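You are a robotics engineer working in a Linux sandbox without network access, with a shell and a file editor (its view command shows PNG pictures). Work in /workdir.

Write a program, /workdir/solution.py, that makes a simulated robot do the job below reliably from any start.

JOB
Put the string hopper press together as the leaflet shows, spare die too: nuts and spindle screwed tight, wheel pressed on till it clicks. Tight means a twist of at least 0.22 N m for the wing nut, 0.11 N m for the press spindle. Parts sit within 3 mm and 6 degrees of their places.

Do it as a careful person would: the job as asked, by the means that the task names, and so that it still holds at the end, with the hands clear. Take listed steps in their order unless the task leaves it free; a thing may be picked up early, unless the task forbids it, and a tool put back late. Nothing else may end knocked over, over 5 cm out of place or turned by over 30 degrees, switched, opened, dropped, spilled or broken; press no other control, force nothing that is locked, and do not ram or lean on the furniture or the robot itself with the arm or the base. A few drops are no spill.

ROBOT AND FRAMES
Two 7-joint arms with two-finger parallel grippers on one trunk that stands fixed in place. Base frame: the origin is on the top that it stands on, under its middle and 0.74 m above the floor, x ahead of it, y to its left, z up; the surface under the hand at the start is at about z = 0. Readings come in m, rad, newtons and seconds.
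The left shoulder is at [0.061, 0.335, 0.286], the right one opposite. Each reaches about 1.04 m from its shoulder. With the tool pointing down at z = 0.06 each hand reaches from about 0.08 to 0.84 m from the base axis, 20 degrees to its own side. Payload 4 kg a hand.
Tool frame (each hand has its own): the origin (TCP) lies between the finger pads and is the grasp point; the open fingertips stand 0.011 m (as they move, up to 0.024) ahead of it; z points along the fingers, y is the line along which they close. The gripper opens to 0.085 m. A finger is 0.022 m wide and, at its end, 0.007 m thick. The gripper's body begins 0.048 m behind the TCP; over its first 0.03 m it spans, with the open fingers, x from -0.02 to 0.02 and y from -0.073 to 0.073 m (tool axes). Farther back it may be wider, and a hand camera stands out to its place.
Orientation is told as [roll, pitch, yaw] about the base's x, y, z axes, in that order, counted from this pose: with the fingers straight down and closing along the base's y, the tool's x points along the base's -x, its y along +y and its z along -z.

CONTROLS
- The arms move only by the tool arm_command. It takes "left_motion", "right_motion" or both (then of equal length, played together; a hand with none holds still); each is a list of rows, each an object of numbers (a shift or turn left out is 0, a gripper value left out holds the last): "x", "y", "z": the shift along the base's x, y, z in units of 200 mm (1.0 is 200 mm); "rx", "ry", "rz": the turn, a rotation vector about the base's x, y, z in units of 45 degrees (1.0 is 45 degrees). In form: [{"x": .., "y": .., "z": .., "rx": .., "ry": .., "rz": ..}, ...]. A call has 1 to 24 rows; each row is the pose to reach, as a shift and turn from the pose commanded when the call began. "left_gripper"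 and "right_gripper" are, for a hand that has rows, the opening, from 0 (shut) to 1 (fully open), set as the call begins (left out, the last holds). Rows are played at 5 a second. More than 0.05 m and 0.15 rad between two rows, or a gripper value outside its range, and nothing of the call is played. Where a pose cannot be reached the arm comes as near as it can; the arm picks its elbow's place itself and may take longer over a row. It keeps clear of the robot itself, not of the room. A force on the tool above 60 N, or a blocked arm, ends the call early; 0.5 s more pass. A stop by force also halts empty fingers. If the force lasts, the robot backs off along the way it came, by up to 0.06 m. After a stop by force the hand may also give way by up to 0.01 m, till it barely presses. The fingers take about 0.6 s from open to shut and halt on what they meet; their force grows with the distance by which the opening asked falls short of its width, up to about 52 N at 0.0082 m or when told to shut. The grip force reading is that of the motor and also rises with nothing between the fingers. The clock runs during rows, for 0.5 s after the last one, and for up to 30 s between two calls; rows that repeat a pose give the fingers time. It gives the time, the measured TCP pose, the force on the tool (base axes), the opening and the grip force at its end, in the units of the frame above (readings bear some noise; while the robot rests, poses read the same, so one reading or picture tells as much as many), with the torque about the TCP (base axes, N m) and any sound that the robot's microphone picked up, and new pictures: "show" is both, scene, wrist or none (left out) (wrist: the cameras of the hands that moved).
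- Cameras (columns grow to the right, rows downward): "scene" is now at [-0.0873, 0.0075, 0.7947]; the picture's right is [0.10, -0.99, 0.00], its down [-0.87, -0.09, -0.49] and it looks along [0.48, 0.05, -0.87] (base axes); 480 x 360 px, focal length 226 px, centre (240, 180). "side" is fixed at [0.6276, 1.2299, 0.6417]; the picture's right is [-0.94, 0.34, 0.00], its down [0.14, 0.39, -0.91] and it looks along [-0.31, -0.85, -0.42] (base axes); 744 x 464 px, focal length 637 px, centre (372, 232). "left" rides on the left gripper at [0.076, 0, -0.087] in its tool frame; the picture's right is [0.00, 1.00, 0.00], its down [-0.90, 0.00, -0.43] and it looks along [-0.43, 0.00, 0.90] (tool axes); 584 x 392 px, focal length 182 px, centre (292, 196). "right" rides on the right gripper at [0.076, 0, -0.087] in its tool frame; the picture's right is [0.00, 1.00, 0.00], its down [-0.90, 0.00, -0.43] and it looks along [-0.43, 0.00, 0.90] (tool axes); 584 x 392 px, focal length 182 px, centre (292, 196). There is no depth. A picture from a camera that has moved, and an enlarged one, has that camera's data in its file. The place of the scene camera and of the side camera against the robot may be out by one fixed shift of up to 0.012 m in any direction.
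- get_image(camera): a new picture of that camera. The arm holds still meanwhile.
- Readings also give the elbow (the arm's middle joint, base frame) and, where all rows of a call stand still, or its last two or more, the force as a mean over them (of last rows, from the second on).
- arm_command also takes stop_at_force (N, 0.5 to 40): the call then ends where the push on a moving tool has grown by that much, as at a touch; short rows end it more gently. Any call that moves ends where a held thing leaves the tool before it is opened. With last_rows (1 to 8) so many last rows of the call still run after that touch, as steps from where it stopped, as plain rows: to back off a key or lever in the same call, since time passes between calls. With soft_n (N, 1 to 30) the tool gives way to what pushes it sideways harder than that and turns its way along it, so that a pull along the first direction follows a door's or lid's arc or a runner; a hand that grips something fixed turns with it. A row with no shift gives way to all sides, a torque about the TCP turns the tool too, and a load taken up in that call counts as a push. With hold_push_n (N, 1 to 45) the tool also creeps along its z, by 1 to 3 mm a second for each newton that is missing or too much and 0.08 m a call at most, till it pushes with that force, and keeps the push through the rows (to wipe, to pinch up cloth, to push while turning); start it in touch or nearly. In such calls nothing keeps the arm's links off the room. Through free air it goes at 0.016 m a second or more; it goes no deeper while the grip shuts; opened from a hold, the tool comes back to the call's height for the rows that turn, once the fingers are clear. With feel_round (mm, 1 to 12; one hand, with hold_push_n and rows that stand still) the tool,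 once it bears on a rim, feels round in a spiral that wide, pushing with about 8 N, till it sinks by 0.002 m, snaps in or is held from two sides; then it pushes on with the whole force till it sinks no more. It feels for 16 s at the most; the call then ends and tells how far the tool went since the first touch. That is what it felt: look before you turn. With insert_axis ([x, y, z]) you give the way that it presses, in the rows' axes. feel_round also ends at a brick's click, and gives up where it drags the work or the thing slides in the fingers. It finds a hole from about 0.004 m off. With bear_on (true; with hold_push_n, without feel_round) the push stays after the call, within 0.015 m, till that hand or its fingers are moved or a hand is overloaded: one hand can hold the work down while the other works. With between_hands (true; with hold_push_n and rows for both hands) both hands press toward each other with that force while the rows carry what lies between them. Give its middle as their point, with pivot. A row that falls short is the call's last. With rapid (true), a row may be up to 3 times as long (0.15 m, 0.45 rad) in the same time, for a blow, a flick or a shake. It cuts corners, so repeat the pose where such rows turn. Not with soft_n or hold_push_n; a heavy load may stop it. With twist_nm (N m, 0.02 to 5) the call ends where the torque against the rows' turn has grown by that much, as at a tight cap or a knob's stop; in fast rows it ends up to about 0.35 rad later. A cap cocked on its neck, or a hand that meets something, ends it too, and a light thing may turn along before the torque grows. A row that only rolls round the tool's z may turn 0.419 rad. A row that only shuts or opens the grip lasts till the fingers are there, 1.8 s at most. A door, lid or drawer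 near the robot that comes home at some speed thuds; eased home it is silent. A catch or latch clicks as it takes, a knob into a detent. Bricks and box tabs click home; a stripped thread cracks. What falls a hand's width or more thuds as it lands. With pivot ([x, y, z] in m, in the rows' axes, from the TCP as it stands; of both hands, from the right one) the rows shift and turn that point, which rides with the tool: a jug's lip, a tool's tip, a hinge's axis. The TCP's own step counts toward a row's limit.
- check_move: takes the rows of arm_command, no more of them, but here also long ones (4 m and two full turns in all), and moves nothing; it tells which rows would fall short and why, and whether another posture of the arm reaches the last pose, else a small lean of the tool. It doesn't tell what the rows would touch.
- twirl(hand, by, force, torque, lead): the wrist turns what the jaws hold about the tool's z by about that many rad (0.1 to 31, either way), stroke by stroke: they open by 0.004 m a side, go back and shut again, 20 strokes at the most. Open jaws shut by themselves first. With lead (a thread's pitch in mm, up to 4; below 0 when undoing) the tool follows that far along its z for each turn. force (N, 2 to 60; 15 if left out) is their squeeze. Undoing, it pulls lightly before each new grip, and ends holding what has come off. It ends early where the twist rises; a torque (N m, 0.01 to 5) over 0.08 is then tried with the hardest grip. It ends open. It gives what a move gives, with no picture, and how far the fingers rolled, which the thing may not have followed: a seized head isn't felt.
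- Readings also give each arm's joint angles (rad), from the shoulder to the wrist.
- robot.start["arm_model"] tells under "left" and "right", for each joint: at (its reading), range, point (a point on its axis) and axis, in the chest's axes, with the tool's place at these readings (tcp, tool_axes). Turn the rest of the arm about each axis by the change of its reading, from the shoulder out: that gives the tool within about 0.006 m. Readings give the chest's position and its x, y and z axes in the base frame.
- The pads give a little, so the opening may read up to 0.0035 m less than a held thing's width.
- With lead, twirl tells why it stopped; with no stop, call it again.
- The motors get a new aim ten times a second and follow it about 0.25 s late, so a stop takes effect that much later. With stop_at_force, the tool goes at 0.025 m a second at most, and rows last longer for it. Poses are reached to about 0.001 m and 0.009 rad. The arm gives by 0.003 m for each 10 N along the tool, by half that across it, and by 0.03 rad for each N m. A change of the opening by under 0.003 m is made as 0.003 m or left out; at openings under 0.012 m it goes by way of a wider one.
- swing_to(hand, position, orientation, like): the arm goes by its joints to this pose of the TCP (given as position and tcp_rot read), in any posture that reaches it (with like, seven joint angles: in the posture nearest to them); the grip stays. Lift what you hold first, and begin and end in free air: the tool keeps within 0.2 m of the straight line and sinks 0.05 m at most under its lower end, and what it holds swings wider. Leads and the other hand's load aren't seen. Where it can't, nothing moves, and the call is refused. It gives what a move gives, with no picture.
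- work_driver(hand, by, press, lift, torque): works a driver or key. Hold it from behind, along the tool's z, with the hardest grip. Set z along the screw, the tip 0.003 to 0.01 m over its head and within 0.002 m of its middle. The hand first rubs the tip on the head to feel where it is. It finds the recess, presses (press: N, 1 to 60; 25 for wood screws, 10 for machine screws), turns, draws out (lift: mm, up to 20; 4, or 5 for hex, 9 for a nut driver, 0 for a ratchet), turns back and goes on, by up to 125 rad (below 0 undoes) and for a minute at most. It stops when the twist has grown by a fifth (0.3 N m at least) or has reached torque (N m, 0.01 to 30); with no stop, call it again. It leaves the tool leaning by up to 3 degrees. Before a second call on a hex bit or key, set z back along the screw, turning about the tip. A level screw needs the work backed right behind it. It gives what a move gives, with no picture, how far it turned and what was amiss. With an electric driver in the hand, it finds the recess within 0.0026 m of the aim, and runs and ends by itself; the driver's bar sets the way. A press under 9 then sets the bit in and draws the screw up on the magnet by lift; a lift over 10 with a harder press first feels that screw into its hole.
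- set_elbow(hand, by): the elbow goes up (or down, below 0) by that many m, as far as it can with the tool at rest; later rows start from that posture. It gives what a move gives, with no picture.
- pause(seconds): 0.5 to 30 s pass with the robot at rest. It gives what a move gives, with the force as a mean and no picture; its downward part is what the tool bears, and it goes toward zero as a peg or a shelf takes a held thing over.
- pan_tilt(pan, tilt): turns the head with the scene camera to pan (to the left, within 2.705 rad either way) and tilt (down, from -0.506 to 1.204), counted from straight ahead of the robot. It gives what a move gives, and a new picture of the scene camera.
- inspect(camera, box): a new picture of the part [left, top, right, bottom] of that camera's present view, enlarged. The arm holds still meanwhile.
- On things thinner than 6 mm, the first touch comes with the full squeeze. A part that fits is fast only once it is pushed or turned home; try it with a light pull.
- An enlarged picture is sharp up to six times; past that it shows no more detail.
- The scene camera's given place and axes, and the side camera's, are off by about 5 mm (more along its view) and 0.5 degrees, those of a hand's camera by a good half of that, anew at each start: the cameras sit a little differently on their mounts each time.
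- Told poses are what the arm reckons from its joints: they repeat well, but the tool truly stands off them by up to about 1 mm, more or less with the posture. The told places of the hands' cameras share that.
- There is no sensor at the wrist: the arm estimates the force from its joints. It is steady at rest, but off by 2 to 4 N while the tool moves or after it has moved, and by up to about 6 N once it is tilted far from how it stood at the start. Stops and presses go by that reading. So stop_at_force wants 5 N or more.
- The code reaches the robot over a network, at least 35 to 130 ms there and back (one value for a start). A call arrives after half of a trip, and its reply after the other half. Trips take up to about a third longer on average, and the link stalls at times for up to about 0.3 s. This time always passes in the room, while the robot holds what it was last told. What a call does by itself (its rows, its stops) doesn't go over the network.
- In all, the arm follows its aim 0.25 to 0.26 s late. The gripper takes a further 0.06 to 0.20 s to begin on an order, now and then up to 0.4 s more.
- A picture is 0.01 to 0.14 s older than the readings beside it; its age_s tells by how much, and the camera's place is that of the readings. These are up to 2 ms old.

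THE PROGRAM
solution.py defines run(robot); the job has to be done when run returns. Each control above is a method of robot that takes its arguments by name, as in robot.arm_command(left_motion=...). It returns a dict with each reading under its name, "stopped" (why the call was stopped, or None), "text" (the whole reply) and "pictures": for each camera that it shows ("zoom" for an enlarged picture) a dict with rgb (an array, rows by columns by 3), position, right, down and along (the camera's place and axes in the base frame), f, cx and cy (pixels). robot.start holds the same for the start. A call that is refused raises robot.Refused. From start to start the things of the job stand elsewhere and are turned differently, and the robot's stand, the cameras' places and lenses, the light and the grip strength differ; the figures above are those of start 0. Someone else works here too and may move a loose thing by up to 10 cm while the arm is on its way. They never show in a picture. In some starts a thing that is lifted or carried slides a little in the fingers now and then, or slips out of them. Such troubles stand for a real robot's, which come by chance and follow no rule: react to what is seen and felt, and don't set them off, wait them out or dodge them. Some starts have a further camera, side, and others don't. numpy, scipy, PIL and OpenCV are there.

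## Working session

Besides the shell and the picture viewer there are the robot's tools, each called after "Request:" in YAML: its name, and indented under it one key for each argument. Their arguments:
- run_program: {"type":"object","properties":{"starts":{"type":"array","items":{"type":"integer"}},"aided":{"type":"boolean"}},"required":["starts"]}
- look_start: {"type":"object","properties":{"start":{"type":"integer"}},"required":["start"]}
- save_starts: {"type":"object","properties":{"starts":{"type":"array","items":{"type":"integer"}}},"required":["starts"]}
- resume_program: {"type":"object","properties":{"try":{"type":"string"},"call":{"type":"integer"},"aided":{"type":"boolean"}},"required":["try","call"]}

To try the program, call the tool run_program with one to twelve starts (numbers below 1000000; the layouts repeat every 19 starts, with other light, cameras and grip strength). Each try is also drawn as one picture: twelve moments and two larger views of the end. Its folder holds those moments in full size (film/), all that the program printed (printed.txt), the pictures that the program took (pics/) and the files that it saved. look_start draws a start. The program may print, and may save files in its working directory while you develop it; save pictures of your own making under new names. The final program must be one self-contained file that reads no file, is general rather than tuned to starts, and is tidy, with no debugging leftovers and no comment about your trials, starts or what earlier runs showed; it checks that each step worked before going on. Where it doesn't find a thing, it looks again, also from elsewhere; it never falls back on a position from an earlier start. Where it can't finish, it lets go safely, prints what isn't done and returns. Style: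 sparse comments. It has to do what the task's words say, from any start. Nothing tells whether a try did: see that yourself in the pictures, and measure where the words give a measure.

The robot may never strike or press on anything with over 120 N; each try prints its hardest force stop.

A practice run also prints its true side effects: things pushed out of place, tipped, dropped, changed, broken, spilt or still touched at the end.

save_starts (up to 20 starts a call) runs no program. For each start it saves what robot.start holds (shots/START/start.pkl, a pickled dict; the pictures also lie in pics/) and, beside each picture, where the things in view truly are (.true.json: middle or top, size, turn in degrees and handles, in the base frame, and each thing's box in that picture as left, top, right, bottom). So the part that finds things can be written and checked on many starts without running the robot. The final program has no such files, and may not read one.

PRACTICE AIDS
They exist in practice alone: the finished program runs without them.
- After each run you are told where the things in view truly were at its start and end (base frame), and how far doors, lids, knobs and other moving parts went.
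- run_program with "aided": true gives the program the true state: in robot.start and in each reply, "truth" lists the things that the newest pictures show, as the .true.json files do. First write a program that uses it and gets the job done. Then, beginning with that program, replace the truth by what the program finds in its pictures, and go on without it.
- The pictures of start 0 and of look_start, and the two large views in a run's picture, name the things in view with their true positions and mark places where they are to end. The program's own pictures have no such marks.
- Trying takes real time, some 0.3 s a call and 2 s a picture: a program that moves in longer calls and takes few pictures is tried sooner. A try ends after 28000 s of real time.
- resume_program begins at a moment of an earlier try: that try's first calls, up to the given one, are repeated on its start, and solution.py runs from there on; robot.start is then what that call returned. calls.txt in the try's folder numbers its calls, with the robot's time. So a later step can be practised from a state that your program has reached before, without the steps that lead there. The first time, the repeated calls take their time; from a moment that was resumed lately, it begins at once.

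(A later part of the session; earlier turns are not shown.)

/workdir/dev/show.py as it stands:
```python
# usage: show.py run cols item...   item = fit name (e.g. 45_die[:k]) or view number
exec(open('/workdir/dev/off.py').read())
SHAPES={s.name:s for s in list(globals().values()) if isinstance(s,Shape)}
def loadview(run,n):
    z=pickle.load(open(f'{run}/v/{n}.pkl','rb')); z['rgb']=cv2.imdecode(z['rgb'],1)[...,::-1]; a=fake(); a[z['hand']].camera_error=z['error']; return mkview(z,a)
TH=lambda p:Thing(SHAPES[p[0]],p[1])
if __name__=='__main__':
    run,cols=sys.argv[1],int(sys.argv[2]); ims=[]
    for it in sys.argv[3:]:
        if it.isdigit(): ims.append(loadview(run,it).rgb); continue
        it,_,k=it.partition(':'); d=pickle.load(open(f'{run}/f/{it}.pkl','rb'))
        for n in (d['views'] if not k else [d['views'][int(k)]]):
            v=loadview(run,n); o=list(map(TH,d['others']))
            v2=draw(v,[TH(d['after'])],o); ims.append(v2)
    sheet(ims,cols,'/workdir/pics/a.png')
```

```bash
cd /workdir; cat dev/src/70_handling.py dev/src/80_job.py
```

```text
# ---------------------------------------------------------------- handling

def nearest(poses, T):
    """The pose that is turned least from T."""
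    return poses[np.einsum("nij,ij->n", poses[:, :3, :3], T[:3, :3]).argmax()]


def sight_loose(arm, part):
    view = arm.look(part.points, 0.012)
    seen = refine(part, [view], arm.cell.obstacles(part)) if view else Fit(part)
    if seen.score < 0.35 or norm(seen.thing.middle - part.middle) > 0.012:
        raise Astray(part, "is not where it was seen")
    part.pose = seen.thing.pose


def sight_held(arm, views):
    """Measure how the part lies between the fingers."""
    part, T = arm.held, arm.tool
    about_pads = T[:3, :3], part.middle - carry(T, 0.014 * Z)
    seen = fit(part, views, spread((2, 0.7, 2), (1, 3, 1), *about_pads), reach=6 * MM)
    if seen.score < SURE:
        wide = fit(part, views, spread((5, 1, 5), (4, 10, 4), *about_pads), reach=0.018, rounds=4)
        seen = wide if wide.score > seen.score + 0.03 else seen
    if seen.score < 0.3:
        raise Astray(part, "is not in the hand")
    part.pose = seen.thing.pose
    arm.grip = inverse(arm.tool) @ part.pose


def sight_stand(arm, views, shift):
    """Fit the stand, and with it all that is on it, to the views."""
    cell = arm.cell
    others = cell.obstacles(cell.stand) + ([arm.held] if arm.held else [])
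    level = Thing(STAND, shifted(cell.stand.pose, (MAT_TOP - cell.stand.pose[2, 3]) * Z))
    seen = fit(level, [v for v in views if v], spread((shift, shift, 0.6), (0, 0, shift / 3)), others, reach=(2 + 1.5 * shift) * MM)
    if seen.count > 60 and seen.score < 0.25:
        raise Astray(cell.stand, "is not where it was seen")
    if seen.count > 100:
        cell.move_stand(seen.thing.pose)


def take(part, plan):
    arm, goal, grip = plan.arm, plan.pick, plan.grip
    arm.jaws(plan.opening)
    arm.cell.swing(arm, plan.posture, backed(goal, STANDOFF))
    for back in (0.02, 0):
        sight_loose(arm, part)
        goal = nearest(part.pose @ part.shape.alike(720) @ grip.pose, goal)
        arm.check(arm.move(backed(goal, back), stop_at_force=9))
    arm.settle(goal)
    arm.jaws(0)
    if not max(grip.width - 0.005, 0.002) < arm.opening < grip.width + 0.0035:
        arm.jaws(plan.opening)
        raise Astray(part, "was not caught by the fingers")
    arm.cell.loose.remove(part)
    arm.held, arm.rested, arm.grip = part, part.pose[:3, :3], inverse(arm.tool) @ goal @ inverse(grip.shut)
    arm.check(arm.step(LIFT * Z))
    sight_held(arm, [arm.look(part.points)])


def lookouts(arm, T):
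    """Tool poses near T that show more of the stand than T does, the best first."""
    cell = arm.cell
    offsets = [r * heading(a) + 0.015 * Z for r in (0.05, 0.09) for a in np.arange(8) * np.pi / 4]
    poses = [shifted(T, offset) for offset in offsets]
    gains = np.array([arm.share_seen(pose, cell.stand.points) for pose in poses]) - arm.share_seen(T, cell.stand.points)
    gains[gap_to(cell.obstacles(), carry_balls(np.array(poses), arm.balls)) < 0.015] = 0
    return [poses[i] for i in np.argsort(-gains)[:5] if gains[i] > 0.15]


def go_over(arm, place):
    """Swing the held part to high above its place; the seat that it is to take, and the height to let it go at."""
    cell, part = arm.cell, arm.held
    strokes, costs = place_strokes(part.shape, inverse(arm.grip), arm.opening, place, cell.obstacles())
    best = best_stroke(arm, strokes, costs, arm.joints, place.sweep)
    if not best:
        raise Setback(f"the {part.shape.name} cannot be set in place from this grip")
    _, stroke, posture = best
    first, end = stroke[0], stroke[1] @ arm.grip
    for pose in lookouts(arm, first) if place.on_stand else ():
        if (other := arm.posture(np.r_[[pose], stroke], sweep=place.sweep)) is not None:
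            first, posture = pose, other
            break
    cell.swing(arm, posture, first)
    if place.on_stand:
        sight_stand(arm, [arm.look(cell.stand.points)], 2)
    seat = nearest(place.seats(part.shape, 720), end)
    return seat, max(end[2, 3] - seat[2, 3], 0)


def bring(arm, place):
    """Hold the part just over its place; the tool pose at which it is to be let go."""
    cell, part = arm.cell, arm.held
    seat, early = go_over(arm, place)

    def aim(height):
        return shifted(nearest(place.seats(part.shape, 720), seat), height * Z) @ inverse(arm.grip)

    arm.check(arm.move(aim(place.top)))
    if place.top > place.rise + HOVER + 2 * MM:
        arm.check(arm.move(aim(place.rise + HOVER), stop_at_force=9))
    for _ in range(3):
        view = arm.look(np.r_[part.points, part.points - (HOVER + 0.01) * Z])
        sight_held(arm, [view])
        if place.on_stand:
            sight_stand(arm, [arm.look(cell.stand.points), view], 0.8)
        if place.host.shape not in (MAT, STAND):
            seen = fit(place.host, [view], spread((0.8, 0.8, 0.3), 0), cell.obstacles(place.host) + [part], reach=3 * MM)
            if seen.score > 0.35 and seen.count > 60:
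                place.host.pose = seen.thing.pose
        before = part.points
        arm.settle(aim(place.rise + HOVER))
        if norm(part.points - before).max() < 3 * MM:
            break
    return aim(early)


def lower(arm, end):
    """Push the part down to where it is let go, feeling round for the hole if it catches on a rim."""
    for _ in range(3):
        arm.step((end[2, 3] - arm.tool[2, 3] - 1 * MM) * Z, stop_at_force=10)
        if arm.tool[2, 3] < end[2, 3] + 2.5 * MM:
            return
        arm.command([{}], hold_push_n=10, feel_round=4, insert_axis=[0, 0, -1])
    raise Setback(f"the {arm.held.shape.name} does not go down into its place")


def let_go(arm, width):
    arm.held = None
    arm.jaws(release_opening(width + 0.002))
    arm.check(arm.move(backed(arm.tool, STANDOFF), stop_at_force=12))


def put(arm, place):
    """Set the held part in its place; it is loose until it has been checked."""
    part, width = arm.held, arm.opening
    end = bring(arm, place)
    seat = nearest(place.seats(part.shape, 720), part.pose)
    try:
        lower(arm, end)
    except Astray:
        pass  # What slips out this low may well have dropped into its place.
    part.pose = seat
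    arm.cell.loose.append(part)
    let_go(arm, width)


def free_spots(cell, part, others):
    """Spots on the mat where the part could be set down, the best first."""
    grid = np.array([(x, y, 0) for x in np.arange(-0.13, 0.131, 0.02) for y in np.arange(-0.4, 0.401, 0.02)])
    grid = grid[(np.abs(grid[:, :2]) < MAT.box[1, :2] - part.shape.radius).all(1)]
    spots = carry(cell.mat.pose, grid)
    room = np.min([t.distance(spots + 0.012 * Z) for t in others if t is not cell.mat], 0) - part.shape.radius
    elbow_room = gap_to(others, np.c_[spots + 0.17 * Z, 0 * room][:, None], 0.17)
    merit = np.minimum(room, 0.07) + 0.5 * elbow_room - 0.06 * norm(spots - part.middle)
    merit[(room < 0.012) | (norm(spots - part.middle) < 0.03)] = -np.inf
    offsets = []
    while len(offsets) < 4 and np.isfinite(merit.max()):
        offsets.append(frame(grid[merit.argmax()]))
        merit[norm(grid - grid[merit.argmax()]) < 0.08] = -np.inf
    return offsets


def rests(cell, part, others):
    """Where the part may wait for a new grip: upright if it can be, else lying with more room round it."""
    spots = free_spots(cell, part, others)
    if part.shape is SPINDLE:
        yield Place(cell.socket, frame(0.5 * MM * Z), 0.021, 0.004)
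    else:
        yield from (Place(cell.mat, spot) for spot in spots)
    for spot in spots if part.shape in ROLLERS else ():
        lying = turn(90 * DEG * (X if part.shape is NUT else Y))
        yield from (Place(cell.mat, spot @ spin(a), attitude=lying, arc=35 * DEG) for a in np.arange(8) * np.pi / 4)


def plan_moves(cell, part, place, others, regrips):
    """The first of so many moves, and one more, that take the part to the place: its plan and its goal, or None."""
    for goal in rests(cell, part, others) if regrips else [place]:
        if not regrips or plan_moves(cell, Thing(part.shape, goal.seats(part.shape, 1)[0]), place, others, regrips - 1):
            if plan := plan_move(cell.arms, part, goal, others):
                return plan, goal
    return None


def set_down(arm):
    """Put what the arm holds back on the mat, much as it lay before."""
    cell, part = arm.cell, arm.held
    for spot in free_spots(cell, part, cell.obstacles()):
        place = Place(cell.mat, spot, attitude=arm.rested)
        strokes, costs = place_strokes(part.shape, inverse(arm.grip), arm.opening, place, cell.obstacles())
        if best := best_stroke(arm, strokes, costs, arm.joints):
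            cell.swing(arm, best[2], best[1][0])
            arm.move(shifted(best[1][1], -2 * MM * Z), stop_at_force=7)
            cell.loose.append(part)
            return let_go(arm, arm.opening)
    raise Setback(f"there is no room to put the {part.shape.name} down")


def check_seated(arm, part):
    """Count the part as fitted if it is seen where it should be."""
    cell, view = arm.cell, arm.look(part.points, 0.012)
    seen = fit(part, [view], spread((1.5, 1.5, 1.2), (2, 2, 0)), cell.obstacles(part))
    if seen.score < 0.3 or norm(seen.thing.middle - part.middle) > 2.8 * MM or angle_between(seen.thing.axis, Z) > 4 * DEG:
        part.pose = refine(part, [view], cell.obstacles(part), 4, 10).thing.pose
        raise Astray(part, "does not sit in its place")
    cell.loose.remove(part)
    cell.fitted.append(part)


# ----------------------------------------------------------------- the job

class Missing(Setback):
    def __init__(self, shape):
        super().__init__(f"the {shape.name} was not found")


@dataclass
class Step:
    shape: Shape
    host: Shape
    at: tuple
    rise: float
    slack: float = 0.0


STEPS = [
    Step(STAR_DIE, STAND, (*SPARE_AT, PLATE_TOP), 6, 4),
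    Step(DISH, STAND, (0, POST_Y, PLATE_TOP), 6, 4),
    *(Step(SHORT_SPACER, STAND, (x, POST_Y, PLATE_TOP), 164, 16) for x in (-POST_X, POST_X)),
    Step(BRACKET, STAND, (0, POST_Y, 58), 124),
    Step(NOODLE_DIE, BRACKET, (0, 0, 0), 12, 4),
    Step(BARREL, NOODLE_DIE, (0, 0, 3.7), 14),
    Step(PISTON, BARREL, (0, 0, 26), 36, 4),
    *(Step(LONG_SPACER, STAND, (x, POST_Y, 70), 112) for x in (-POST_X, POST_X)),
    Step(BRIDGE, STAND, (0, POST_Y, 150), 32),
    *(Step(NUT, STAND, (x, POST_Y, 166), 16) for x in (-POST_X, POST_X)),
    Step(SPINDLE, BRIDGE, (0, 0, -10), 26),
    Step(WHEEL, SPINDLE, (0, 0, 52), 12)]


def fetch(cell, shape, place):
    """Take a part of that shape with a grip that suits the place, changing grips on the way if need be; the arm."""
    for _ in range(5):
        parts = [p for p in cell.loose if p.shape is shape]
        if not parts:
            raise Missing(shape)
        for regrips in range(3):
            moves = [(*m, p) for p in parts for m in [plan_moves(cell, p, place, cell.obstacles(p), regrips)] if m]
            if moves:
                break
        else:
            raise Astray(parts[0], "cannot be taken where it lies")
        plan, goal, part = min(moves, key=lambda m: m[0].cost)
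        take(part, plan)
        if goal is place:
            return plan.arm
        put(plan.arm, goal)
    raise Setback(f"no grip suits the {shape.name}")


def do_step(cell, step):
    host = next(t for t in (cell.stand, *cell.fitted) if t.shape is step.host)
    place = Place(host, frame(np.array(step.at) * MM), step.rise * MM, step.slack * MM)
    if step.shape is NUT: raise RuntimeError("so far")
    arm = next((a for a in cell.arms if a.held), None) or fetch(cell, step.shape, place)
    part = arm.held
    put(arm, place)
    check_seated(arm, part)


def back_off(arm):
    """Get the hand out into free air, upwards if it holds something."""
    if arm.held:
        over_stand = norm((arm.held.middle - arm.cell.stand.middle)[:2]) < 0.15
        arm.step(np.clip((OVER_POSTS if over_stand else LIFT) - arm.held.points[:, 2].min(), 0, 1) * Z, stop_at_force=15)
    elif clearance(arm.cell.obstacles(), arm.tool, FULL_OPENING) < 0.008:
        arm.move(backed(arm.tool, 0.04), stop_at_force=12)


def recover(cell, trouble, attempt):
    """Bring the hands and what is known of the bench to a state from which the step can be tried again."""
    thing = getattr(trouble, "thing", None)
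    for arm in list(cell.busy):
        back_off(arm)
        if arm.held and (thing is arm.held or (thing is None and attempt % 2)):
            thing = arm.held
            set_down(arm)
    if isinstance(trouble, Missing):
        cell.search(attempt)
    elif thing is cell.stand:
        raise RuntimeError("stand moved")
    elif thing is not None:
        cell.review(thing.middle, 0.16, any_way=True)


def assemble(cell, todo):
    while todo:
        trouble = None
        for attempt in range(10):
            try:
                if trouble:
                    recover(cell, trouble, attempt)
                do_step(cell, todo[0])
                break
            except Setback as setback:
                trouble = setback
        else:
            raise trouble
        todo.pop(0)


def run(robot):
    cell, todo = Cell(robot), list(STEPS)
    cell.take_stock()
    assemble(cell, todo)
```

```bash
cd /workdir; sed -n 1,112p dev/src/20_body.py; cat dev/trace.py; cat dev/lg.sh dev/st.py
```

```text
# -------------------------------------------------------- the robot's body

CAMERA_AT = np.array([0.076, 0, -0.087])
CAMERA_AXES = turn(-25.5 * DEG * Y) @ turn(90 * DEG * Z)
FULL_OPENING = 0.085
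JOINT_MARGIN = 0.1


def chain(a, b, radius, step=None):
    a, b = np.array(a, float), np.array(b, float)
    n = int(np.ceil(norm(b - a) / (step or 1.1 * radius))) + 1
    return np.c_[np.linspace(a, b, n), np.full(n, radius)]


def fingertip(opening):
    """How far the fingertips stand ahead of the TCP."""
    return np.sqrt(0.0575 ** 2 - (opening / 2 - 0.0057) ** 2) - 0.033


@lru_cache(maxsize=None)
def _hand_balls(opening_mm):
    y, tip = opening_mm / 2, fingertip(opening_mm * MM) / MM
    share = opening_mm * MM / FULL_OPENING
    knuckle, driver = (y + 25.5, tip - 51), (55.5 + 6.6 * share, -64 - 23.6 * share)
    finger = [chain((-9, y + 2, tip - 2), (9, y + 2, tip - 2), 2, 6), chain((-9, y + 5, tip - 2), (9, y + 5, tip - 2), 2, 9),
              chain((-7.5, y + 3.5, tip - 7), (7.5, y + 3.5, tip - 7), 3.5, 7.5)]
    for s in (-1, 1):
        finger += [chain((5 * s, y + 6.5, tip - 13), (5 * s, y + 6.5, tip - 36), 6.5, 8),
                   chain((10 * s, y + 9, tip - 45), (10 * s, 16, -75), 9, 16),
                   chain((6 * s, *knuckle), (6 * s, *driver), 9, 14)]
    finger = np.concatenate(finger + [chain((0, y + 14, tip - 47), (0, *knuckle), 10), chain((0, *driver), (0, 31, -84), 11, 16)])
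    body = [chain((0, -14, -69), (0, 14, -69), 20, 14), chain((0, 0, -124), (0, 0, -310), 44, 35),
            *(chain((x, -18, -109), (x, 18, -109), 19, 18) for x in (-20, 20)),
            *(chain((-44, y, -95), (-44, y, -112), 15, 17) for y in (-8, 8)),
            chain((45, 0, -119), (70, 0, -108), 9, 25), chain((82, 0, -100), (82, 0, -100), 20),
            chain((62, -36, -156), (62, 36, -156), 21, 24)]
    return np.concatenate([finger, finger * [1, -1, 1, 1], *body]) * MM


def hand_balls(opening):
    """Balls (x, y, z, radius) in the tool frame that make up a hand."""
    return _hand_balls(int(round(np.clip(opening, 0, FULL_OPENING) / MM)))


def wary_hand(opening):
    """The hand's balls with a margin that grows from the fingertips backwards."""
    balls = hand_balls(opening).copy()
    balls[:, 3] += np.clip(0.05 * (fingertip(opening) - balls[:, 2]), 0.6 * MM, 7 * MM)
    return balls


def before_camera(balls):
    return balls[(balls[:, 0] < 0.03) & (balls[:, 2] > -0.1)]


def carry_balls(T, balls):
    centres = carry(T, balls[:, :3])
    return np.concatenate([centres, np.broadcast_to(balls[:, 3:], centres.shape[:-1] + (1,))], -1)


def ball_gap(a, b):
    """The least gap between the balls a[..., :, :] and the balls b."""
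    return (norm(a[..., :, None, :3] - b[..., None, :, :3]) - a[..., :, None, 3] - b[..., None, :, 3]).min((-1, -2))


def behind(balls, points, eye):
    """Whether the balls hide each point from the eye."""
    rays, offsets = unit(points - eye), balls[:, :3] - eye
    ahead = rays @ offsets.T
    covered = (offsets ** 2).sum(1) - ahead ** 2 < (balls[:, 3] + 1.2 * MM) ** 2
    return (covered & (ahead > 0) & (ahead < norm(points - eye)[:, None] + 3 * MM)).any(1)


TRUNK = np.concatenate([
    chain((0, 0, 0), (0, 0, 0.045), 0.06), chain((0, 0, 0.1), (-0.16, 0, 0.75), 0.035),
    *(chain((-0.1, y, 0.095), (0.07, y, 0.095), 0.025) for y in (-0.015, 0.015)),
    chain((-0.1, -0.05, 0.79), (-0.1, 0.05, 0.79), 0.07)])
COLUMNS = {hand: chain((0.06, y, 0), (0.06, y, 0.286), 0.053, 0.03) for hand, y in zip(HANDS, (0.33, -0.33))}
BODY = np.concatenate([TRUNK, *COLUMNS.values()])


def wrap(a):
    return (a + np.pi) % (2 * np.pi) - np.pi


def zyz(R):
    """Both sets of z-y-z angles of rotations R, stacked on a new last-but-one axis."""
    a = np.stack([np.arctan2(R[..., 1, 2], R[..., 0, 2]), np.arccos(np.clip(R[..., 2, 2], -1, 1)),
                  np.arctan2(R[..., 2, 1], -R[..., 2, 0])], -1)
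    return np.stack([a, wrap(a * [1, -1, 1] + [np.pi, 0, np.pi])], -2)


class Linkage:
    """Kinematics of one arm."""

    def __init__(self, start, hand):
        model, axes, origin = start["arm_model"][hand], np.array(start["chest axes"]).T, np.array(start["chest position"])
        self.at = np.array(model["at"])
        self.lo, self.hi = np.array(model["range"]).T
        self.points = np.array(model["point"]) @ axes.T + origin
        self.axes = unit(np.array(model["axis"]) @ axes.T)
        self.cross = np.array([np.cross(np.eye(3), a) for a in self.axes])
        self.tool = frame(axes @ model["tcp"] + origin, turn(rotvec(axes @ np.array(model["tool_axes"]).T)))
        tool, points, axes = (a[0] for a in self.forward(np.zeros((1, 7))))
        self.signs = np.sign(axes.sum(1))
        self.tool_at_zero = tool[:3, :3]
        self.shoulder = np.r_[points[0, :2], points[1, 2]]
        self.upper, self.fore, self.wrist = np.diff([*points[[1, 3, 5], 2], tool[2, 3]])

    def forward(self, q):
        """Tool poses, and a point and the axis of each joint, for rows of joint angles."""


# ---- dev harness
import pickle, time, traceback, base64, zlib, os, inspect as _inspect
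np.set_printoptions(precision=1, suppress=True, linewidth=200)
_LOG = open("log.txt", "w")
_N = dict(calls=0, pics=0, cell=None, depth=0)
def log(*a):
    c = _N["cell"]
    print(f"[{_N['calls']} t={c.readings['time_s'] if c else 0:.0f}]", *a, file=_LOG, flush=True)
_call = Cell.call
def _traced_call(self, control, **k):
    _N["cell"] = self
    try:
        r = _call(self, control, **k)
    except Exception as e:
        _N["calls"] += 1; log("REFUSED", control, e); raise
    _N["calls"] += 1
    if control not in ("inspect",):
        h = k.get("hand") or ("left" if "left_motion" in k else "right")
        rows = k.get(h + "_motion")
        last = np.array([rows[-1].get(n, 0) for n in ("x", "y", "z", "rx", "ry", "rz")]) * [200, 200, 200, 45, 45, 45] if rows else ""
        opts = {a: (round(b, 3) if isinstance(b, float) else b) for a, b in k.items() if not a.endswith("motion") and a not in ("hand", "position", "like", "orientation")}
        txt = [l for l in r["text"].split("\n") if not any(l.startswith(p) for p in ("left_", "right_", "time_s", "chest", "head"))]
        log("   ", control[:5], h[0], last, opts or "", "->", np.array(r[h + "_position"]) * 1e3, "F", np.array(r[h + "_force"]), "T", np.array(r[h + "_ft_torque"]) * 100,
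            "o", round(r[h + "_opening"] * 1e3, 1), "ff", r[h + "_finger_force"], "j7", r[h + "_joint angles"][6], "STOP " + r["stopped"][:140] if r["stopped"] else "", " | ".join(l for l in txt if not l.startswith("stopped"))[:400] if (r["stopped"] or control == "twirl" or "feel_round" in k or "hear" in r["text"] or "sound" in r["text"].lower()) else "")
    return r
Cell.call = _traced_call
def dumpview(v):
    return dict(rgb=v.rgb, f=v.f, cx=v.centre[0] + .5, cy=v.centre[1] + .5, position=v.told[:3, 3], right=v.told[:3, 0], down=v.told[:3, 1],
                along=v.told[:3, 2], hand=v.arm.name, tool=v.tool_, opening=v.opening_, q=v.q_, error=v.arm.camera_error)
_vinit = View.__init__
def _vi(self, picture, arm):
    _vinit(self, picture, arm); self.tool_, self.opening_, self.q_ = arm.tool, arm.opening, [a.joints for a in arm.cell.arms]
    self.n_ = _N["calls"]
    z = dumpview(self); z["rgb"] = cv2.imencode(".jpg", self.rgb[..., ::-1], [1, 96])[1]
    os.makedirs("v", exist_ok=True); pickle.dump(z, open(f"v/{self.n_}.pkl", "wb"))
View.__init__ = _vi
def _plain(t): return (t.shape.name, t.pose)
def _fitlog(f):
    def g(thing, views, *a, **k):
        _N["depth"] += 1
        try: r = f(thing, views, *a, **k)
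        finally: _N["depth"] -= 1
        if _N["depth"] == 0:
            who = _inspect.stack()[1].function
            axes = views[0].tool_[:3, :3] if who == "sight_held" else np.eye(3)
            log(who, thing.shape.name, [v.n_ for v in views], f"score {r.score:.2f} n {r.count}", "d", (r.thing.middle - thing.middle) @ axes * 1e3, "r", rotvec(r.thing.pose[:3, :3] @ thing.pose[:3, :3].T) @ axes / DEG, "at", r.thing.middle * 1e3, "tilt %.1f" % (angle_between(r.thing.axis, Z) / DEG))
            c = _N["cell"]
            os.makedirs("f", exist_ok=True)
            pickle.dump(dict(views=[v.n_ for v in views], before=_plain(thing), after=_plain(r.thing), others=[_plain(t) for t in c.obstacles(thing) + [a.held for a in c.arms if a.held and a.held is not thing]]), open(f"f/{_N['calls']}_{thing.shape.name.split()[-1]}.pkl", "wb"))
        return r
    return g
def _quiet(f):
    def g(*a, **k):
        _N["depth"] += 1; t0 = time.process_time()
        try: r = f(*a, **k)
        finally: _N["depth"] -= 1
        if f.__name__ == "find_parts": log("find_parts", [s.name for s in a[0]] if len(a[0]) < 6 else len(a[0]), [v.n_ for v in a[1]], "cpu %.0f" % (time.process_time() - t0), *(f"\n  found      {x.thing.shape.name} {x.score:.2f} {x.thing.middle * 1e3} tilt {angle_between(x.thing.axis, Z) / DEG:.0f}" for x in r))
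        if f.__name__ == "plan_moves" and _N["depth"] == 0: log("plan", a[1].shape.name, "regrips", a[4], "cpu %.1f" % (time.process_time() - t0), r and " ".join(map(str, (r[1].host.shape.name, r[1].pose[:3, 3] * 1e3, r[0].arm.name, "%.2f" % r[0].cost, "w %.0f" % (r[0].grip.width * 1e3), "z", r[0].grip.pose[:3, 2].round(2).tolist(), "at", r[0].grip.pose[:3, 3] * 1e3))))
        return r
    return g
fit, refine = _fitlog(fit), _fitlog(refine)
find_parts, find_plate, calibrate, plan_moves = map(_quiet, (find_parts, find_plate, calibrate, plan_moves))
SHAPES = {s.name: s for s in globals().values() if isinstance(s, Shape)}
def save_state(cell, todo):
    st = dict(todo=todo, start=_N["start"], calls=_N["calls"], stand=_plain(cell.stand), scenery=list(map(_plain, cell.scenery)), loose=list(map(_plain, cell.loose)),
              fitted=list(map(_plain, cell.fitted)), busy=[a.name for a in cell.busy], arms=[(a.camera_error, a.held and _plain(a.held), a.grip) for a in cell.arms], rested=[a.rested for a in cell.arms], readings={k: v for k, v in cell.readings.items() if k not in ("pictures", "truth")})
    os.makedirs("s", exist_ok=True); pickle.dump(st, open(f"s/{_N['calls']}.pkl", "wb"))
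def load_state(robot, st):
    now = robot.start
    class R:
        start = st["start"]
        def __getattr__(s, n): return getattr(robot, n)
    cell = Cell(R()); cell.readings = now if "left_position" in now else st["readings"]
    T = lambda p: Thing(SHAPES[p[0]], p[1])
    cell.stand, cell.scenery, cell.loose, cell.fitted = T(st["stand"]), *(list(map(T, st[k])) for k in ("scenery", "loose", "fitted"))
    cell.mat, cell.socket = cell.scenery[:2]
    cell.busy = {a for a in cell.arms if a.name in st["busy"]}
    for a, (e, h, g) in zip(cell.arms, st["arms"]): a.camera_error, a.held, a.grip = e, h and T(h), g
    for a, r in zip(cell.arms, st.get("rested", ())): a.rested = r
    _N.update(calls=st["calls"], start=st["start"], cell=cell)
    return cell
_do_step = do_step
def do_step(cell, step):
    i = next(i for i, s in enumerate(STEPS) if s is step)
    log("==== STEP", i, step.shape.name); save_state(cell, i)
    return _do_step(cell, step)
_sinit = Setback.__init__
def _si(self, *a):
    log("!!!! SETBACK", *a); _sinit(self, *a)
Setback.__init__ = _si
RESUME = None
EXPERIMENT = None
_run = run
def run(robot):
    try:
        if RESUME:
            st = pickle.loads(zlib.decompress(base64.b64decode(RESUME)))
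            cell = load_state(robot, st)
            return EXPERIMENT(cell) if EXPERIMENT else assemble(cell, STEPS[st["todo"]:])
        s = robot.start
        _N["start"] = {**{k: v for k, v in s.items() if k not in ("pictures", "truth")}, "pictures": {h: {k: v for k, v in s["pictures"][h].items() if k != "rgb"} for h in HANDS}}
        _run(robot)
    except Exception:
        log(traceback.format_exc()); print(traceback.format_exc().splitlines()[-1])
    finally:
        log("END")
#!/bin/bash
# usage: lg.sh run [from-call [to-call]] : the log without tracebacks
awk -v a=${2:-0} -v b=${3:-99999} '/^\[/{n=substr($1,2)+0} n>=a && n<=b' $1/log.txt | grep -v "^  File\|^    [a-zA-Z ~^]" | cut -c1-${W:-220}
exec(open('/workdir/dev/show.py').read().split("if __name__")[0])
def state(run,n):
    st=pickle.load(open(f'{run}/s/{n}.pkl','rb'))
    class R: start=st['start']
    cell=Cell(R()); cell.readings=st['readings']
    cell.stand,cell.scenery,cell.loose,cell.fitted=TH(st['stand']),*(list(map(TH,st[k])) for k in ('scenery','loose','fitted'))
    cell.mat,cell.socket=cell.scenery[:2]; cell.busy={a for a in cell.arms if a.name in st['busy']}
    for a,(e,h,g) in zip(cell.arms,st['arms']): a.camera_error,a.held,a.grip=e,h and TH(h),g
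    return cell,st['todo']
```

```bash
cd /workdir; cat dev/src/40_vision.py dev/src/45_search.py
```

```text
# ------------------------------------------------------------------ vision

HUES = {"red": (-15, 10, 0.45), "copper": (8, 30, 0.42), "wood": (20, 44, 0.3), "brass": (31, 75, 0.38), "blue": (190, 230, 0.3)}


class View:
    """A picture from a hand's camera."""

    def __init__(self, picture, arm):
        self.arm, self.rgb = arm, np.ascontiguousarray(picture["rgb"])
        self.f, self.centre = picture["f"], np.array([picture["cx"], picture["cy"]]) - 0.5
        axes = np.array([picture["right"], picture["down"], picture["along"]]).T
        self.told = frame(picture["position"], turn(rotvec(axes)))
        self.robot = arm.robot_in_sight()

    @property
    def pose(self):
        return self.told @ self.arm.camera_error

    @cached_property
    def image(self):
        return cv2.GaussianBlur(self.rgb.astype(np.float32), (0, 0), 0.7)

    def project(self, points):
        local = carry(inverse(self.pose), points)
        return self.centre + self.f * local[..., :2] / np.maximum(local[..., 2:], 1e-3), local

    def contains(self, uv, border=3):
        return ((uv > border) & (uv < np.array(self.rgb.shape[1::-1]) - 1 - border)).all(-1)

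    def sees(self, points, things=()):
        eye = self.pose[:3, 3]
        seen = self.contains(self.project(points)[0]) & ~behind(self.robot, points, eye)
        for thing in things:
            if seen.any():
                seen[seen] = ~thing.blocks(points[seen], eye)
        return seen

    def outline(self, thing, others=(), spacing=4.0):
        """The thing's visible edges: points, their pixels, the pixels' normals and the normal shift per metre."""
        eye = self.pose[:3, 3]
        step = max(spacing * norm(thing.middle - eye) / self.f, 0.8 * MM)
        points, tangents = thing.shape.edges(carry(inverse(thing.pose), eye), step)
        points, tangents = carry(thing.pose, points), tangents @ thing.pose[:3, :3].T
        seen = self.sees(points, [thing, *others]) & (norm(np.cross(unit(points - eye), tangents)) > 0.25)
        points, tangents = points[seen], tangents[seen]
        uv, local = self.project(points)
        ways = unit(self.project(points + 1e-4 * tangents)[0] - uv)
        normals = np.c_[-ways[:, 1], ways[:, 0]]
        slopes = np.c_[normals, -(normals * local[:, :2]).sum(1) / local[:, 2]] * self.f / local[:, 2:]
        return points, uv, normals, slopes @ self.pose[:3, :3].T

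    def crossings(self, uv, normals, half):
        """Strength (0 to 1) and offset of the edges that cross each normal within half pixels."""
        across, aside = np.arange(-half - 2, half + 3), np.arange(-2, 3)
        at = (uv[:, None, None] + across[:, None, None] * normals[:, None, None]
              + aside[:, None] * (normals[:, ::-1] * [1, -1])[:, None, None]).astype(np.float32)
        colours = cv2.remap(self.image, at.reshape(len(uv), -1, 2), None, cv2.INTER_LINEAR, borderMode=cv2.BORDER_REPLICATE)
        colours = colours.reshape(len(uv), len(across), len(aside), 3)
        steps = colours[:, 2:] - colours[:, :-2]
        slope = norm(steps.mean(2))
        ragged = norm(steps.std(2))[:, 1:-1]
        before, peak, after = slope[:, :-2], slope[:, 1:-1], slope[:, 2:]
        floor = self.grain + 0.03 * colours[:, 2:-2].mean((2, 3)) + 1.5 * ragged
        strength = np.where((peak > before) & (peak >= after), peak ** 2 / (peak ** 2 + floor ** 2), 0)
        return strength, across[2:-2] + 0.5 * (after - before) / np.maximum(2 * peak - before - after, 1e-6) * (strength > 0)

    @cached_property
    def grain(self):
        return 2.0 + 2.5 * np.median(norm(self.image[::4, 2::4] - self.image[::4, :-2:4]))

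    def onto(self, uv, height):
        """Where the pixels' rays meet the level plane at that height."""
        rays = np.c_[(uv - self.centre) / self.f, np.ones(len(uv))] @ self.pose[:3, :3].T
        return self.pose[:3, 3] + rays * (height - self.pose[2, 3]) / np.minimum(rays[:, 2:], -1e-3)

    def brush(self, width):
        """A square of pixels that is about so wide on the table."""
        distance = norm(self.onto(np.array([self.rgb.shape[1::-1]]) / 2, 0.02)[0] - self.pose[:3, 3])
        return np.ones((2 * int(np.clip(width * self.f / distance / 2, 1, 15)) + 1,) * 2, np.uint8)

    @cached_property
    def gradient(self):
        """Edge strength (0 to 1) and the direction across the edge at each pixel."""
        gx, gy = (cv2.Sobel(self.image, cv2.CV_32F, i, 1 - i) / 4 for i in (1, 0))
        a, b = (cv2.GaussianBlur(g.sum(2), (0, 0), 1) for g in (gx * gx - gy * gy, 2 * gx * gy))
        power = np.hypot(a, b)
        return power / (power + (self.grain + 0.04 * self.image.mean(2)) ** 2), np.arctan2(b, a) / 2

    @cached_property
    def edge_maps(self):
        """Edge strength in each of twelve directions, widened a little."""
        strength, angle = self.gradient
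        maps = [cv2.dilate(strength * np.cos(angle - k * np.pi / 12) ** 16, self.brush(3 * MM)) for k in range(12)]
        return np.pad(np.array(maps, np.float32)[:, 1:-1, 1:-1], ((0, 0), (1, 1), (1, 1)))

    @cached_property
    def colours(self):
        hue, saturation, _ = cv2.split(cv2.cvtColor(self.image / 255, cv2.COLOR_RGB2HSV))
        return {name: ((hue - lo) % 360 < hi - lo) & (saturation > least) for name, (lo, hi, least) in HUES.items()}

    def silhouette(self, points):
        mask = np.zeros(self.rgb.shape[:2], np.uint8)
        uv, local = self.project(points)
        if (local[:, 2] > 0.01).any():
            cv2.fillConvexPoly(mask, cv2.convexHull(np.round(uv[local[:, 2] > 0.01]).astype(np.int32)), 1)
        return mask

    def unexplained(self, things):
        """Pixels of edges that belong neither to the things nor to the robot."""
        known = np.zeros(self.rgb.shape[:2], np.uint8)
        for thing in things:
            if thing.shape in (MAT, FIXTURES, STAND):
                u, v = np.round(self.outline(thing, spacing=3)[1]).astype(int).T
                known[v, u] = 1
            else:
                known |= self.silhouette(thing.points)
        strange = (self.gradient[0] > 0.55) & (cv2.dilate(known, self.brush(10 * MM)) == 0)
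        strange[strange] = self.sees(self.onto(np.argwhere(strange)[:, ::-1], -0.04))
        return strange


@dataclass
class Fit:
    thing: Thing
    score: float = 0.0
    count: int = 0
    information: np.ndarray = None


def spread(shift, tilt, axes=np.eye(3), lever=np.zeros(3)):
    """How far a pose may be off, in mm and degrees along the given axes; lever leads from the pivot to its middle."""
    freedom = np.kron(np.eye(2), axes) * np.r_[np.broadcast_to(shift, 3) * MM, np.broadcast_to(tilt, 3) * DEG]
    freedom[:3, 3:] = np.cross(freedom[3:, 3:].T, lever).T
    return freedom


def fit(thing, views, freedom, others=(), reach=5 * MM, rounds=3):
    """Move the thing, within freedom, so that its edges fall on those in the views."""
    rng = np.random.default_rng(0)
    about, u, result = thing.middle, np.zeros(6), Fit(thing)
    for stage in range(rounds):
        now = Thing(thing.shape, twisted(thing.pose, freedom @ u, about))
        outlines = [(v, *o) for v in views for o in [v.outline(now, others)] if len(o[0]) > 3]
        if not outlines:
            return Fit(now)
        slopes = np.concatenate([o[4] for o in outlines])
        scale = norm(slopes)
        half = int(np.clip(np.median(scale) * reach, 4, 70))
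        strength, offset = map(np.concatenate, zip(*(v.crossings(uv, n, half) for v, _, uv, n, _ in outlines)))
        rates = np.c_[slopes, np.cross(np.concatenate([o[1] for o in outlines]) - now.middle, slopes)]
        J, fine = rates @ freedom, np.maximum(0.7, 0.15 * MM * scale)[:, None]
        width, starts = max(half / 7, 0.8), np.zeros((1, 6))
        if stage == 0:
            blurred = np.minimum(ndimage.gaussian_filter1d(strength, width, axis=1) * width * 2.5, 1)
            blurred = np.pad(blurred, ((0, 0), (1, 1)), constant_values=blurred.mean())
            tries = np.r_[starts, rng.uniform(-2, 2, (1200, 6)) * rng.uniform(0.3, 1, (1200, 1))]
            some = np.arange(0, len(J), 1 + len(J) // 300)
            cells = np.clip(np.round(tries @ J[some].T).astype(int) + half + 1, 0, 2 * half + 2)
            starts = np.r_[starts, tries[np.argsort(-blurred[some, cells].mean(1))[:7]]]
        keep = np.argsort(-strength, axis=1)[:, :8]
        strength, offset = np.take_along_axis(strength, keep, 1), np.take_along_axis(offset, keep, 1)
        best = -np.inf
        for du in starts:
            for sigma in np.geomspace(1.2 * width, 0.5, 10):
                sigma = np.maximum(sigma, fine)
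                weights = strength * np.exp(-0.5 * ((offset - (J @ du)[:, None]) / sigma) ** 2)
                total = weights.sum(1) + 1e-12
                trust = total / (total + 0.25) / (2 * sigma[:, 0]) ** 2
                du = np.linalg.solve(J.T @ (trust[:, None] * J) + np.eye(6),
                                     J.T @ (trust * (weights * offset).sum(1) / total) - u)
            score = (strength * np.exp(-0.5 * ((offset - (J @ du)[:, None]) / (1.3 * fine)) ** 2)).max(1).mean()
            merit = score - 0.002 * ((u + du) ** 2).sum()
            if merit > best:
                best, chosen = merit, (du, score, rates.T @ (trust[:, None] * rates))
        u, reach = u + chosen[0], min(reach, 1.2 * MM)
        result = Fit(Thing(thing.shape, twisted(thing.pose, freedom @ u, about)), chosen[1], len(J), chosen[2])
    return result


def calibrate(arm, stand, views):
    """Set where the arm's camera truly sits, from views of the stand with the hand turned; the stand's pose."""
    for reach, freedom in ((9 * MM, spread(4, 0.7)), (3 * MM, spread(1, 0.3))):
        fits = [fit(stand, [v], freedom, reach=reach) for v in views]
        seen = [(v.told, inverse(v.pose) @ f.thing.pose, f) for v, f in zip(views, fits) if f.score > 0.25]
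        if len(seen) < 2:
            raise Setback("the stand was not seen well enough to calibrate a camera")
        slop = spread(0.25, 0.04) ** 2
        weights = [np.linalg.inv(np.linalg.cholesky(np.linalg.inv(f.information + np.eye(6)) + slop)) for *_, f in seen]

        def unpack(x):
            return frame(x[:3], turn(x[3:6])), twisted(stand.pose, np.r_[x[6:8], 0, 0, 0, x[8]], stand.middle)

        def misses(x):
            error, pose = unpack(x)
            rows = [x[:3] / (5 * MM), x[3:6] / (0.5 * DEG)]
            for (told, relative, _), weight in zip(seen, weights):
                T = told @ error @ relative
                rows.append(weight @ np.r_[carry(T, STAND.middle) - carry(pose, STAND.middle), rotvec(T[:3, :3] @ pose[:3, :3].T)])
            return np.concatenate(rows)

        solution = least_squares(misses, np.zeros(9), x_scale=1e-3, loss="soft_l1", f_scale=2)
        arm.camera_error, pose = unpack(solution.x)
        stand = Thing(STAND, pose)
    return stand



# ---------------------------------------------------------- finding things

FOUND, SURE = 0.24, 0.5
ROLLERS = (SHORT_SPACER, LONG_SPACER, BARREL, PISTON, SPINDLE, NUT)


def find_plate(shape, colour, views, height, keep=lambda points: points):
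    """The rectangular thing whose top, at that height, is the largest patch of its colour."""
    cell, corner = 4 * MM, np.array([-0.1, -0.9])
    ground = np.zeros((250, 450), np.uint8)
    for view in views:
        points = keep(view.onto(np.argwhere(view.colours[colour])[::2, ::-1], height))
        cells = ((points[:, :2] - corner) / cell).astype(int)
        ground[tuple(cells[((cells >= 0) & (cells < ground.shape)).all(1)].T)] = 1
    ground = cv2.morphologyEx(cv2.morphologyEx(ground, cv2.MORPH_CLOSE, np.ones((3, 3))), cv2.MORPH_OPEN, np.ones((7, 7)))
    patches, count = ndimage.label(ground)
    if not count:
        raise Setback(f"the {shape.name} was not seen")
    sizes = np.bincount(patches.ravel())
    sizes[0] = 0
    chosen = sizes > (0.1 if shape is MAT else 0.99) * sizes.max()
    middle, _, angle = cv2.minAreaRect(np.argwhere(chosen[patches]).astype(np.float32))
    at = np.r_[corner + (np.array(middle) + 0.5) * cell, MAT_TOP]
    guesses = [Thing(shape, frame(at, turn((angle + quarter) * DEG * Z))) for quarter in (0, 90, 180, 270)]
    guesses = [g for g in guesses if shape is not MAT or g.pose[0, 0] > 0.7]
    best = max((fit(g, views, spread((7, 7, 3), (0, 0, 2)), reach=0.02) for g in guesses), key=lambda f: f.score)
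    if best.score < 0.2:
        raise Setback(f"the {shape.name} was not recognised")
    best.thing.pose[2, 3] = MAT_TOP
    return best.thing


def headroom(thing, supports):
    """How far the thing could sink before it lay on one of the supports or on the table."""
    supports = [t for t in supports if t.shape in (MAT, FIXTURES, STAND)]
    points = thing.points
    lowest = points[:, 2].min()
    points = points[points[:, 2] < lowest + 0.03]
    points = points[::1 + len(points) // 200]
    levels = np.arange(0.06, -0.0005, -0.001)
    balls = np.concatenate([points + (levels - lowest)[:, None, None] * Z, np.zeros((len(levels), len(points), 1))], -1)
    touching = gap_to(supports, balls, 0.002) < -0.3 * MM
    return lowest - (levels[touching].max() + 0.001 if touching.any() else 0)


def attitudes(shape, any_way):
    """Orientations in which the shape is likely to lie, or all."""
    def round_about(tilt, rolls):
        arc = np.pi if (shape.order == 2 and tilt == 0) or (shape.reversible and tilt == 90) else 2 * np.pi
        n = max(1, int(arc * shape.radius * max(abs(np.sin(tilt * DEG)), shape.order == 2) / 0.006))
        return [turn(arc * i / n * Z) @ turn(tilt * DEG * X) @ turn(roll * DEG * Z) for i in range(n) for roll in rolls]

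    rolls = {NUT: range(0, 180, 30), WHEEL: (0, 22)}.get(shape, (0,))
    if any_way:
        return [R for tilt in range(0, 91 if shape.reversible else 181, 15) for R in round_about(tilt, rolls)]
    if shape in ROLLERS:
        tilts = {BARREL: (0, 90, 180), SPINDLE: (90,)}.get(shape, (0, 90))
        return [R for tilt in tilts for R in round_about(tilt, (0,))]
    return [R for tilt in ((0,) if shape.order == 2 else (0, 18)) for R in round_about(tilt, rolls)]


def hunt(shape, spot, view, maps, supports, any_way):
    """Rough poses near the spot where the shape's edges match the view's edge maps, with their scores."""
    reach, guesses = 0.8 * shape.radius + 0.012, []
    steps = np.arange(-reach, reach, 0.003)
    shifts = np.stack(np.meshgrid(steps, steps), -1).reshape(-1, 2).astype(np.float32)
    shifts = shifts[norm(shifts) < reach]
    _, rows, columns = maps.shape
    for R in attitudes(shape, any_way):
        thing = Thing.about(shape, spot, R)
        thing.pose[2, 3] += MAT_TOP - thing.points[:, 2].min()
        points, uv, normals, _ = view.outline(thing, spacing=6)
        if len(points) > 12:
            points, uv, normals = (a[::1 + len(points) // 80] for a in (points, uv, normals))
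            ways = np.round(np.arctan2(normals[:, 1], normals[:, 0]) * 12 / np.pi).astype(np.int32) % 12
            slopes = (view.project(points + 0.01 * np.eye(3)[:2, None])[0] - uv).astype(np.float32) * 100
            u, v = (np.clip(shifts @ slopes[..., i] + (uv[:, i] + 0.5).astype(np.float32), 0, size - 1).astype(np.int32)
                    for i, size in enumerate((columns, rows)))
            scores = maps.take((ways * rows + v) * columns + u).mean(1)
            guesses.append((scores.max(), Thing(shape, shifted(thing.pose, np.r_[shifts[scores.argmax()], 0]))))
    distinct = []
    for score, thing in sorted(guesses, key=lambda g: -g[0]):
        if len(distinct) < 4 and all(angle_between(thing.axis, t.axis) > 16 * DEG for _, t in distinct):
            ray = thing.middle - view.pose[:3, 3]
            thing.pose[:3, 3] -= ray / ray[2] * headroom(thing, supports)
            distinct.append((score, thing))
    return distinct


def refine(thing, views, others, shift=3.0, tilt=6.0):
    """Fit a part that lies loose; where it rests square on a level support, it is held to that."""
    twist, supports = 10.0 if thing.shape.order else 0.0, others
    others = [t for t in others if t.shape is not MAT]
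    axes = thing.pose[:3, :3]
    freedom = spread((shift, shift, min(shift, 2.5)), 0)
    freedom[3:, 3:] = axes * np.array([tilt, tilt, twist / (5 if thing.shape.radius > 0.06 else 1)]) * DEG
    free = fit(thing, views, freedom, others, reach=(2 * shift + 2) * MM)
    axis = free.thing.axis
    standing = abs(axis[2]) > 0.7
    if not standing and not thing.shape.order:
        side = unit(np.cross(Z, axis))
        free.thing = Thing.about(thing.shape, free.thing.middle, np.c_[side, np.cross(axis, side), axis])
    square = np.sign(axis[2]) * Z if standing else unit(axis * [1, 1, 0])
    if angle_between(axis, square) < 25 * DEG:
        level = Thing.about(thing.shape, free.thing.middle, swing_between(axis, square) @ free.thing.pose[:3, :3])
        sink = headroom(level, supports)
        level.pose[2, 3] -= sink
        freedom = spread((1, 1, 0.5), (0, 0, 2 * (not standing or thing.shape.order > 0)))
        freedom[3:, 3] = square * twist / 2 * DEG * (not standing)
        held = fit(level, views, freedom, others, reach=3 * MM, rounds=2)
        if abs(sink) < 8 * MM and held.score > free.score - (0.15 if angle_between(axis, square) < 4 * DEG else 0.05):
            return held
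    return free


def colour_share(colour, points, views):
    masks = [(view, view.silhouette(points) > 0) for view in views]
    return sum(view.colours[colour][mask].sum() for view, mask in masks) / max(sum(mask.sum() for _, mask in masks), 1)


def has_its_colour(thing, views):
    shares = {colour: colour_share(colour, thing.points, views) for colour in ("red", "copper", "wood", "brass")}
    if thing.shape.colour in shares:
        return shares[thing.shape.colour] > 0.2
    return max(shares.values()) < 0.25 or shares["red"] > 0.25


def novelty(thing, views, strange, others):
    """The share of the thing's outline that lies on edges nothing else accounts for."""
    hits = [strange[v][tuple(np.round(v.outline(thing, others)[1][:, ::-1]).astype(int).T)] for v in views]
    return np.concatenate(hits).mean()


def overlap(a, b):
    return norm(a.middle - b.middle) < a.shape.radius + b.shape.radius and (
        min(a.distance(b.points).min(), b.distance(a.points).min()) < -2 * MM
        or norm(a.middle - b.middle) < 0.01)


def find_parts(wanted, views, known, within, any_way=False):
    """Fits, best first, of the wanted shapes to what the views show beside the known things."""
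    wanted, finds, tried = list(wanted), [], []
    strange = {v: v.unexplained(known) for v in views}
    while wanted and len(tried) < 40:
        clouds = {v: v.onto(np.argwhere(strange[v])[::3, ::-1], 0.02) for v in views}
        area = np.concatenate([3 * (norm(c - v.pose[:3, 3]) / v.f / MM) ** 2 for v, c in clouds.items()])
        points = np.concatenate(list(clouds.values()))
        keep = within(points) & np.all([norm(points - spot) > 0.022 for spot in tried], 0)
        points, area = points[keep], area[keep]
        near = cdist(points[::1 + len(points) // 400], points) < 0.025
        if not len(points) or (near @ area).max() < 150:
            break
        spot = points[near[(near @ area).argmax()]].mean(0)
        tried.append(spot)
        close = sorted((v for v in views if v.sees(spot[None])[0]), key=lambda v: norm(v.project(spot)[0] / v.rgb.shape[1::-1] - 0.5))
        if not close:
            continue
        patch = spot + 0.02 * np.array([heading(a) for a in range(6)])
        maps = close[0].edge_maps * (0.5 + 0.5 * cv2.dilate(np.float32(strange[close[0]]), close[0].brush(7 * MM)))
        shapes = [s for s in dict.fromkeys(wanted) if s.colour not in HUES or colour_share(s.colour, patch, close) > 0.04]
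        guesses = sorted((g for s in shapes for g in hunt(s, spot, close[0], maps, known, any_way)), key=lambda g: -g[0])
        guesses = [t for score, t in guesses if score > 0.35 and has_its_colour(t, close)]
        others = known + [f.thing for f in finds]
        fits = [refine(t, close, others) for t in guesses[:10]]
        fits = [f for f in fits if f.score > FOUND and f.count > 30 and abs(headroom(f.thing, known)) < 0.008 + 0.05 * any_way
                and has_its_colour(f.thing, close) and novelty(f.thing, close, strange, others) > 0.3
                and not any(overlap(f.thing, t) for t in others if t.shape in KIT or t.shape is SOCKET)]
        if fits:
            best = max(fits, key=lambda f: (f.score - 0.12) * sum((strange[v] * v.silhouette(f.thing.points)).sum() for v in close))
            finds.append(best)
            tried.pop()
            strange = {v: strange[v] & v.unexplained([best.thing]) for v in views}
            if best.score > SURE:
                wanted.remove(best.thing.shape)
    return sorted(finds, key=lambda f: -f.score)
```

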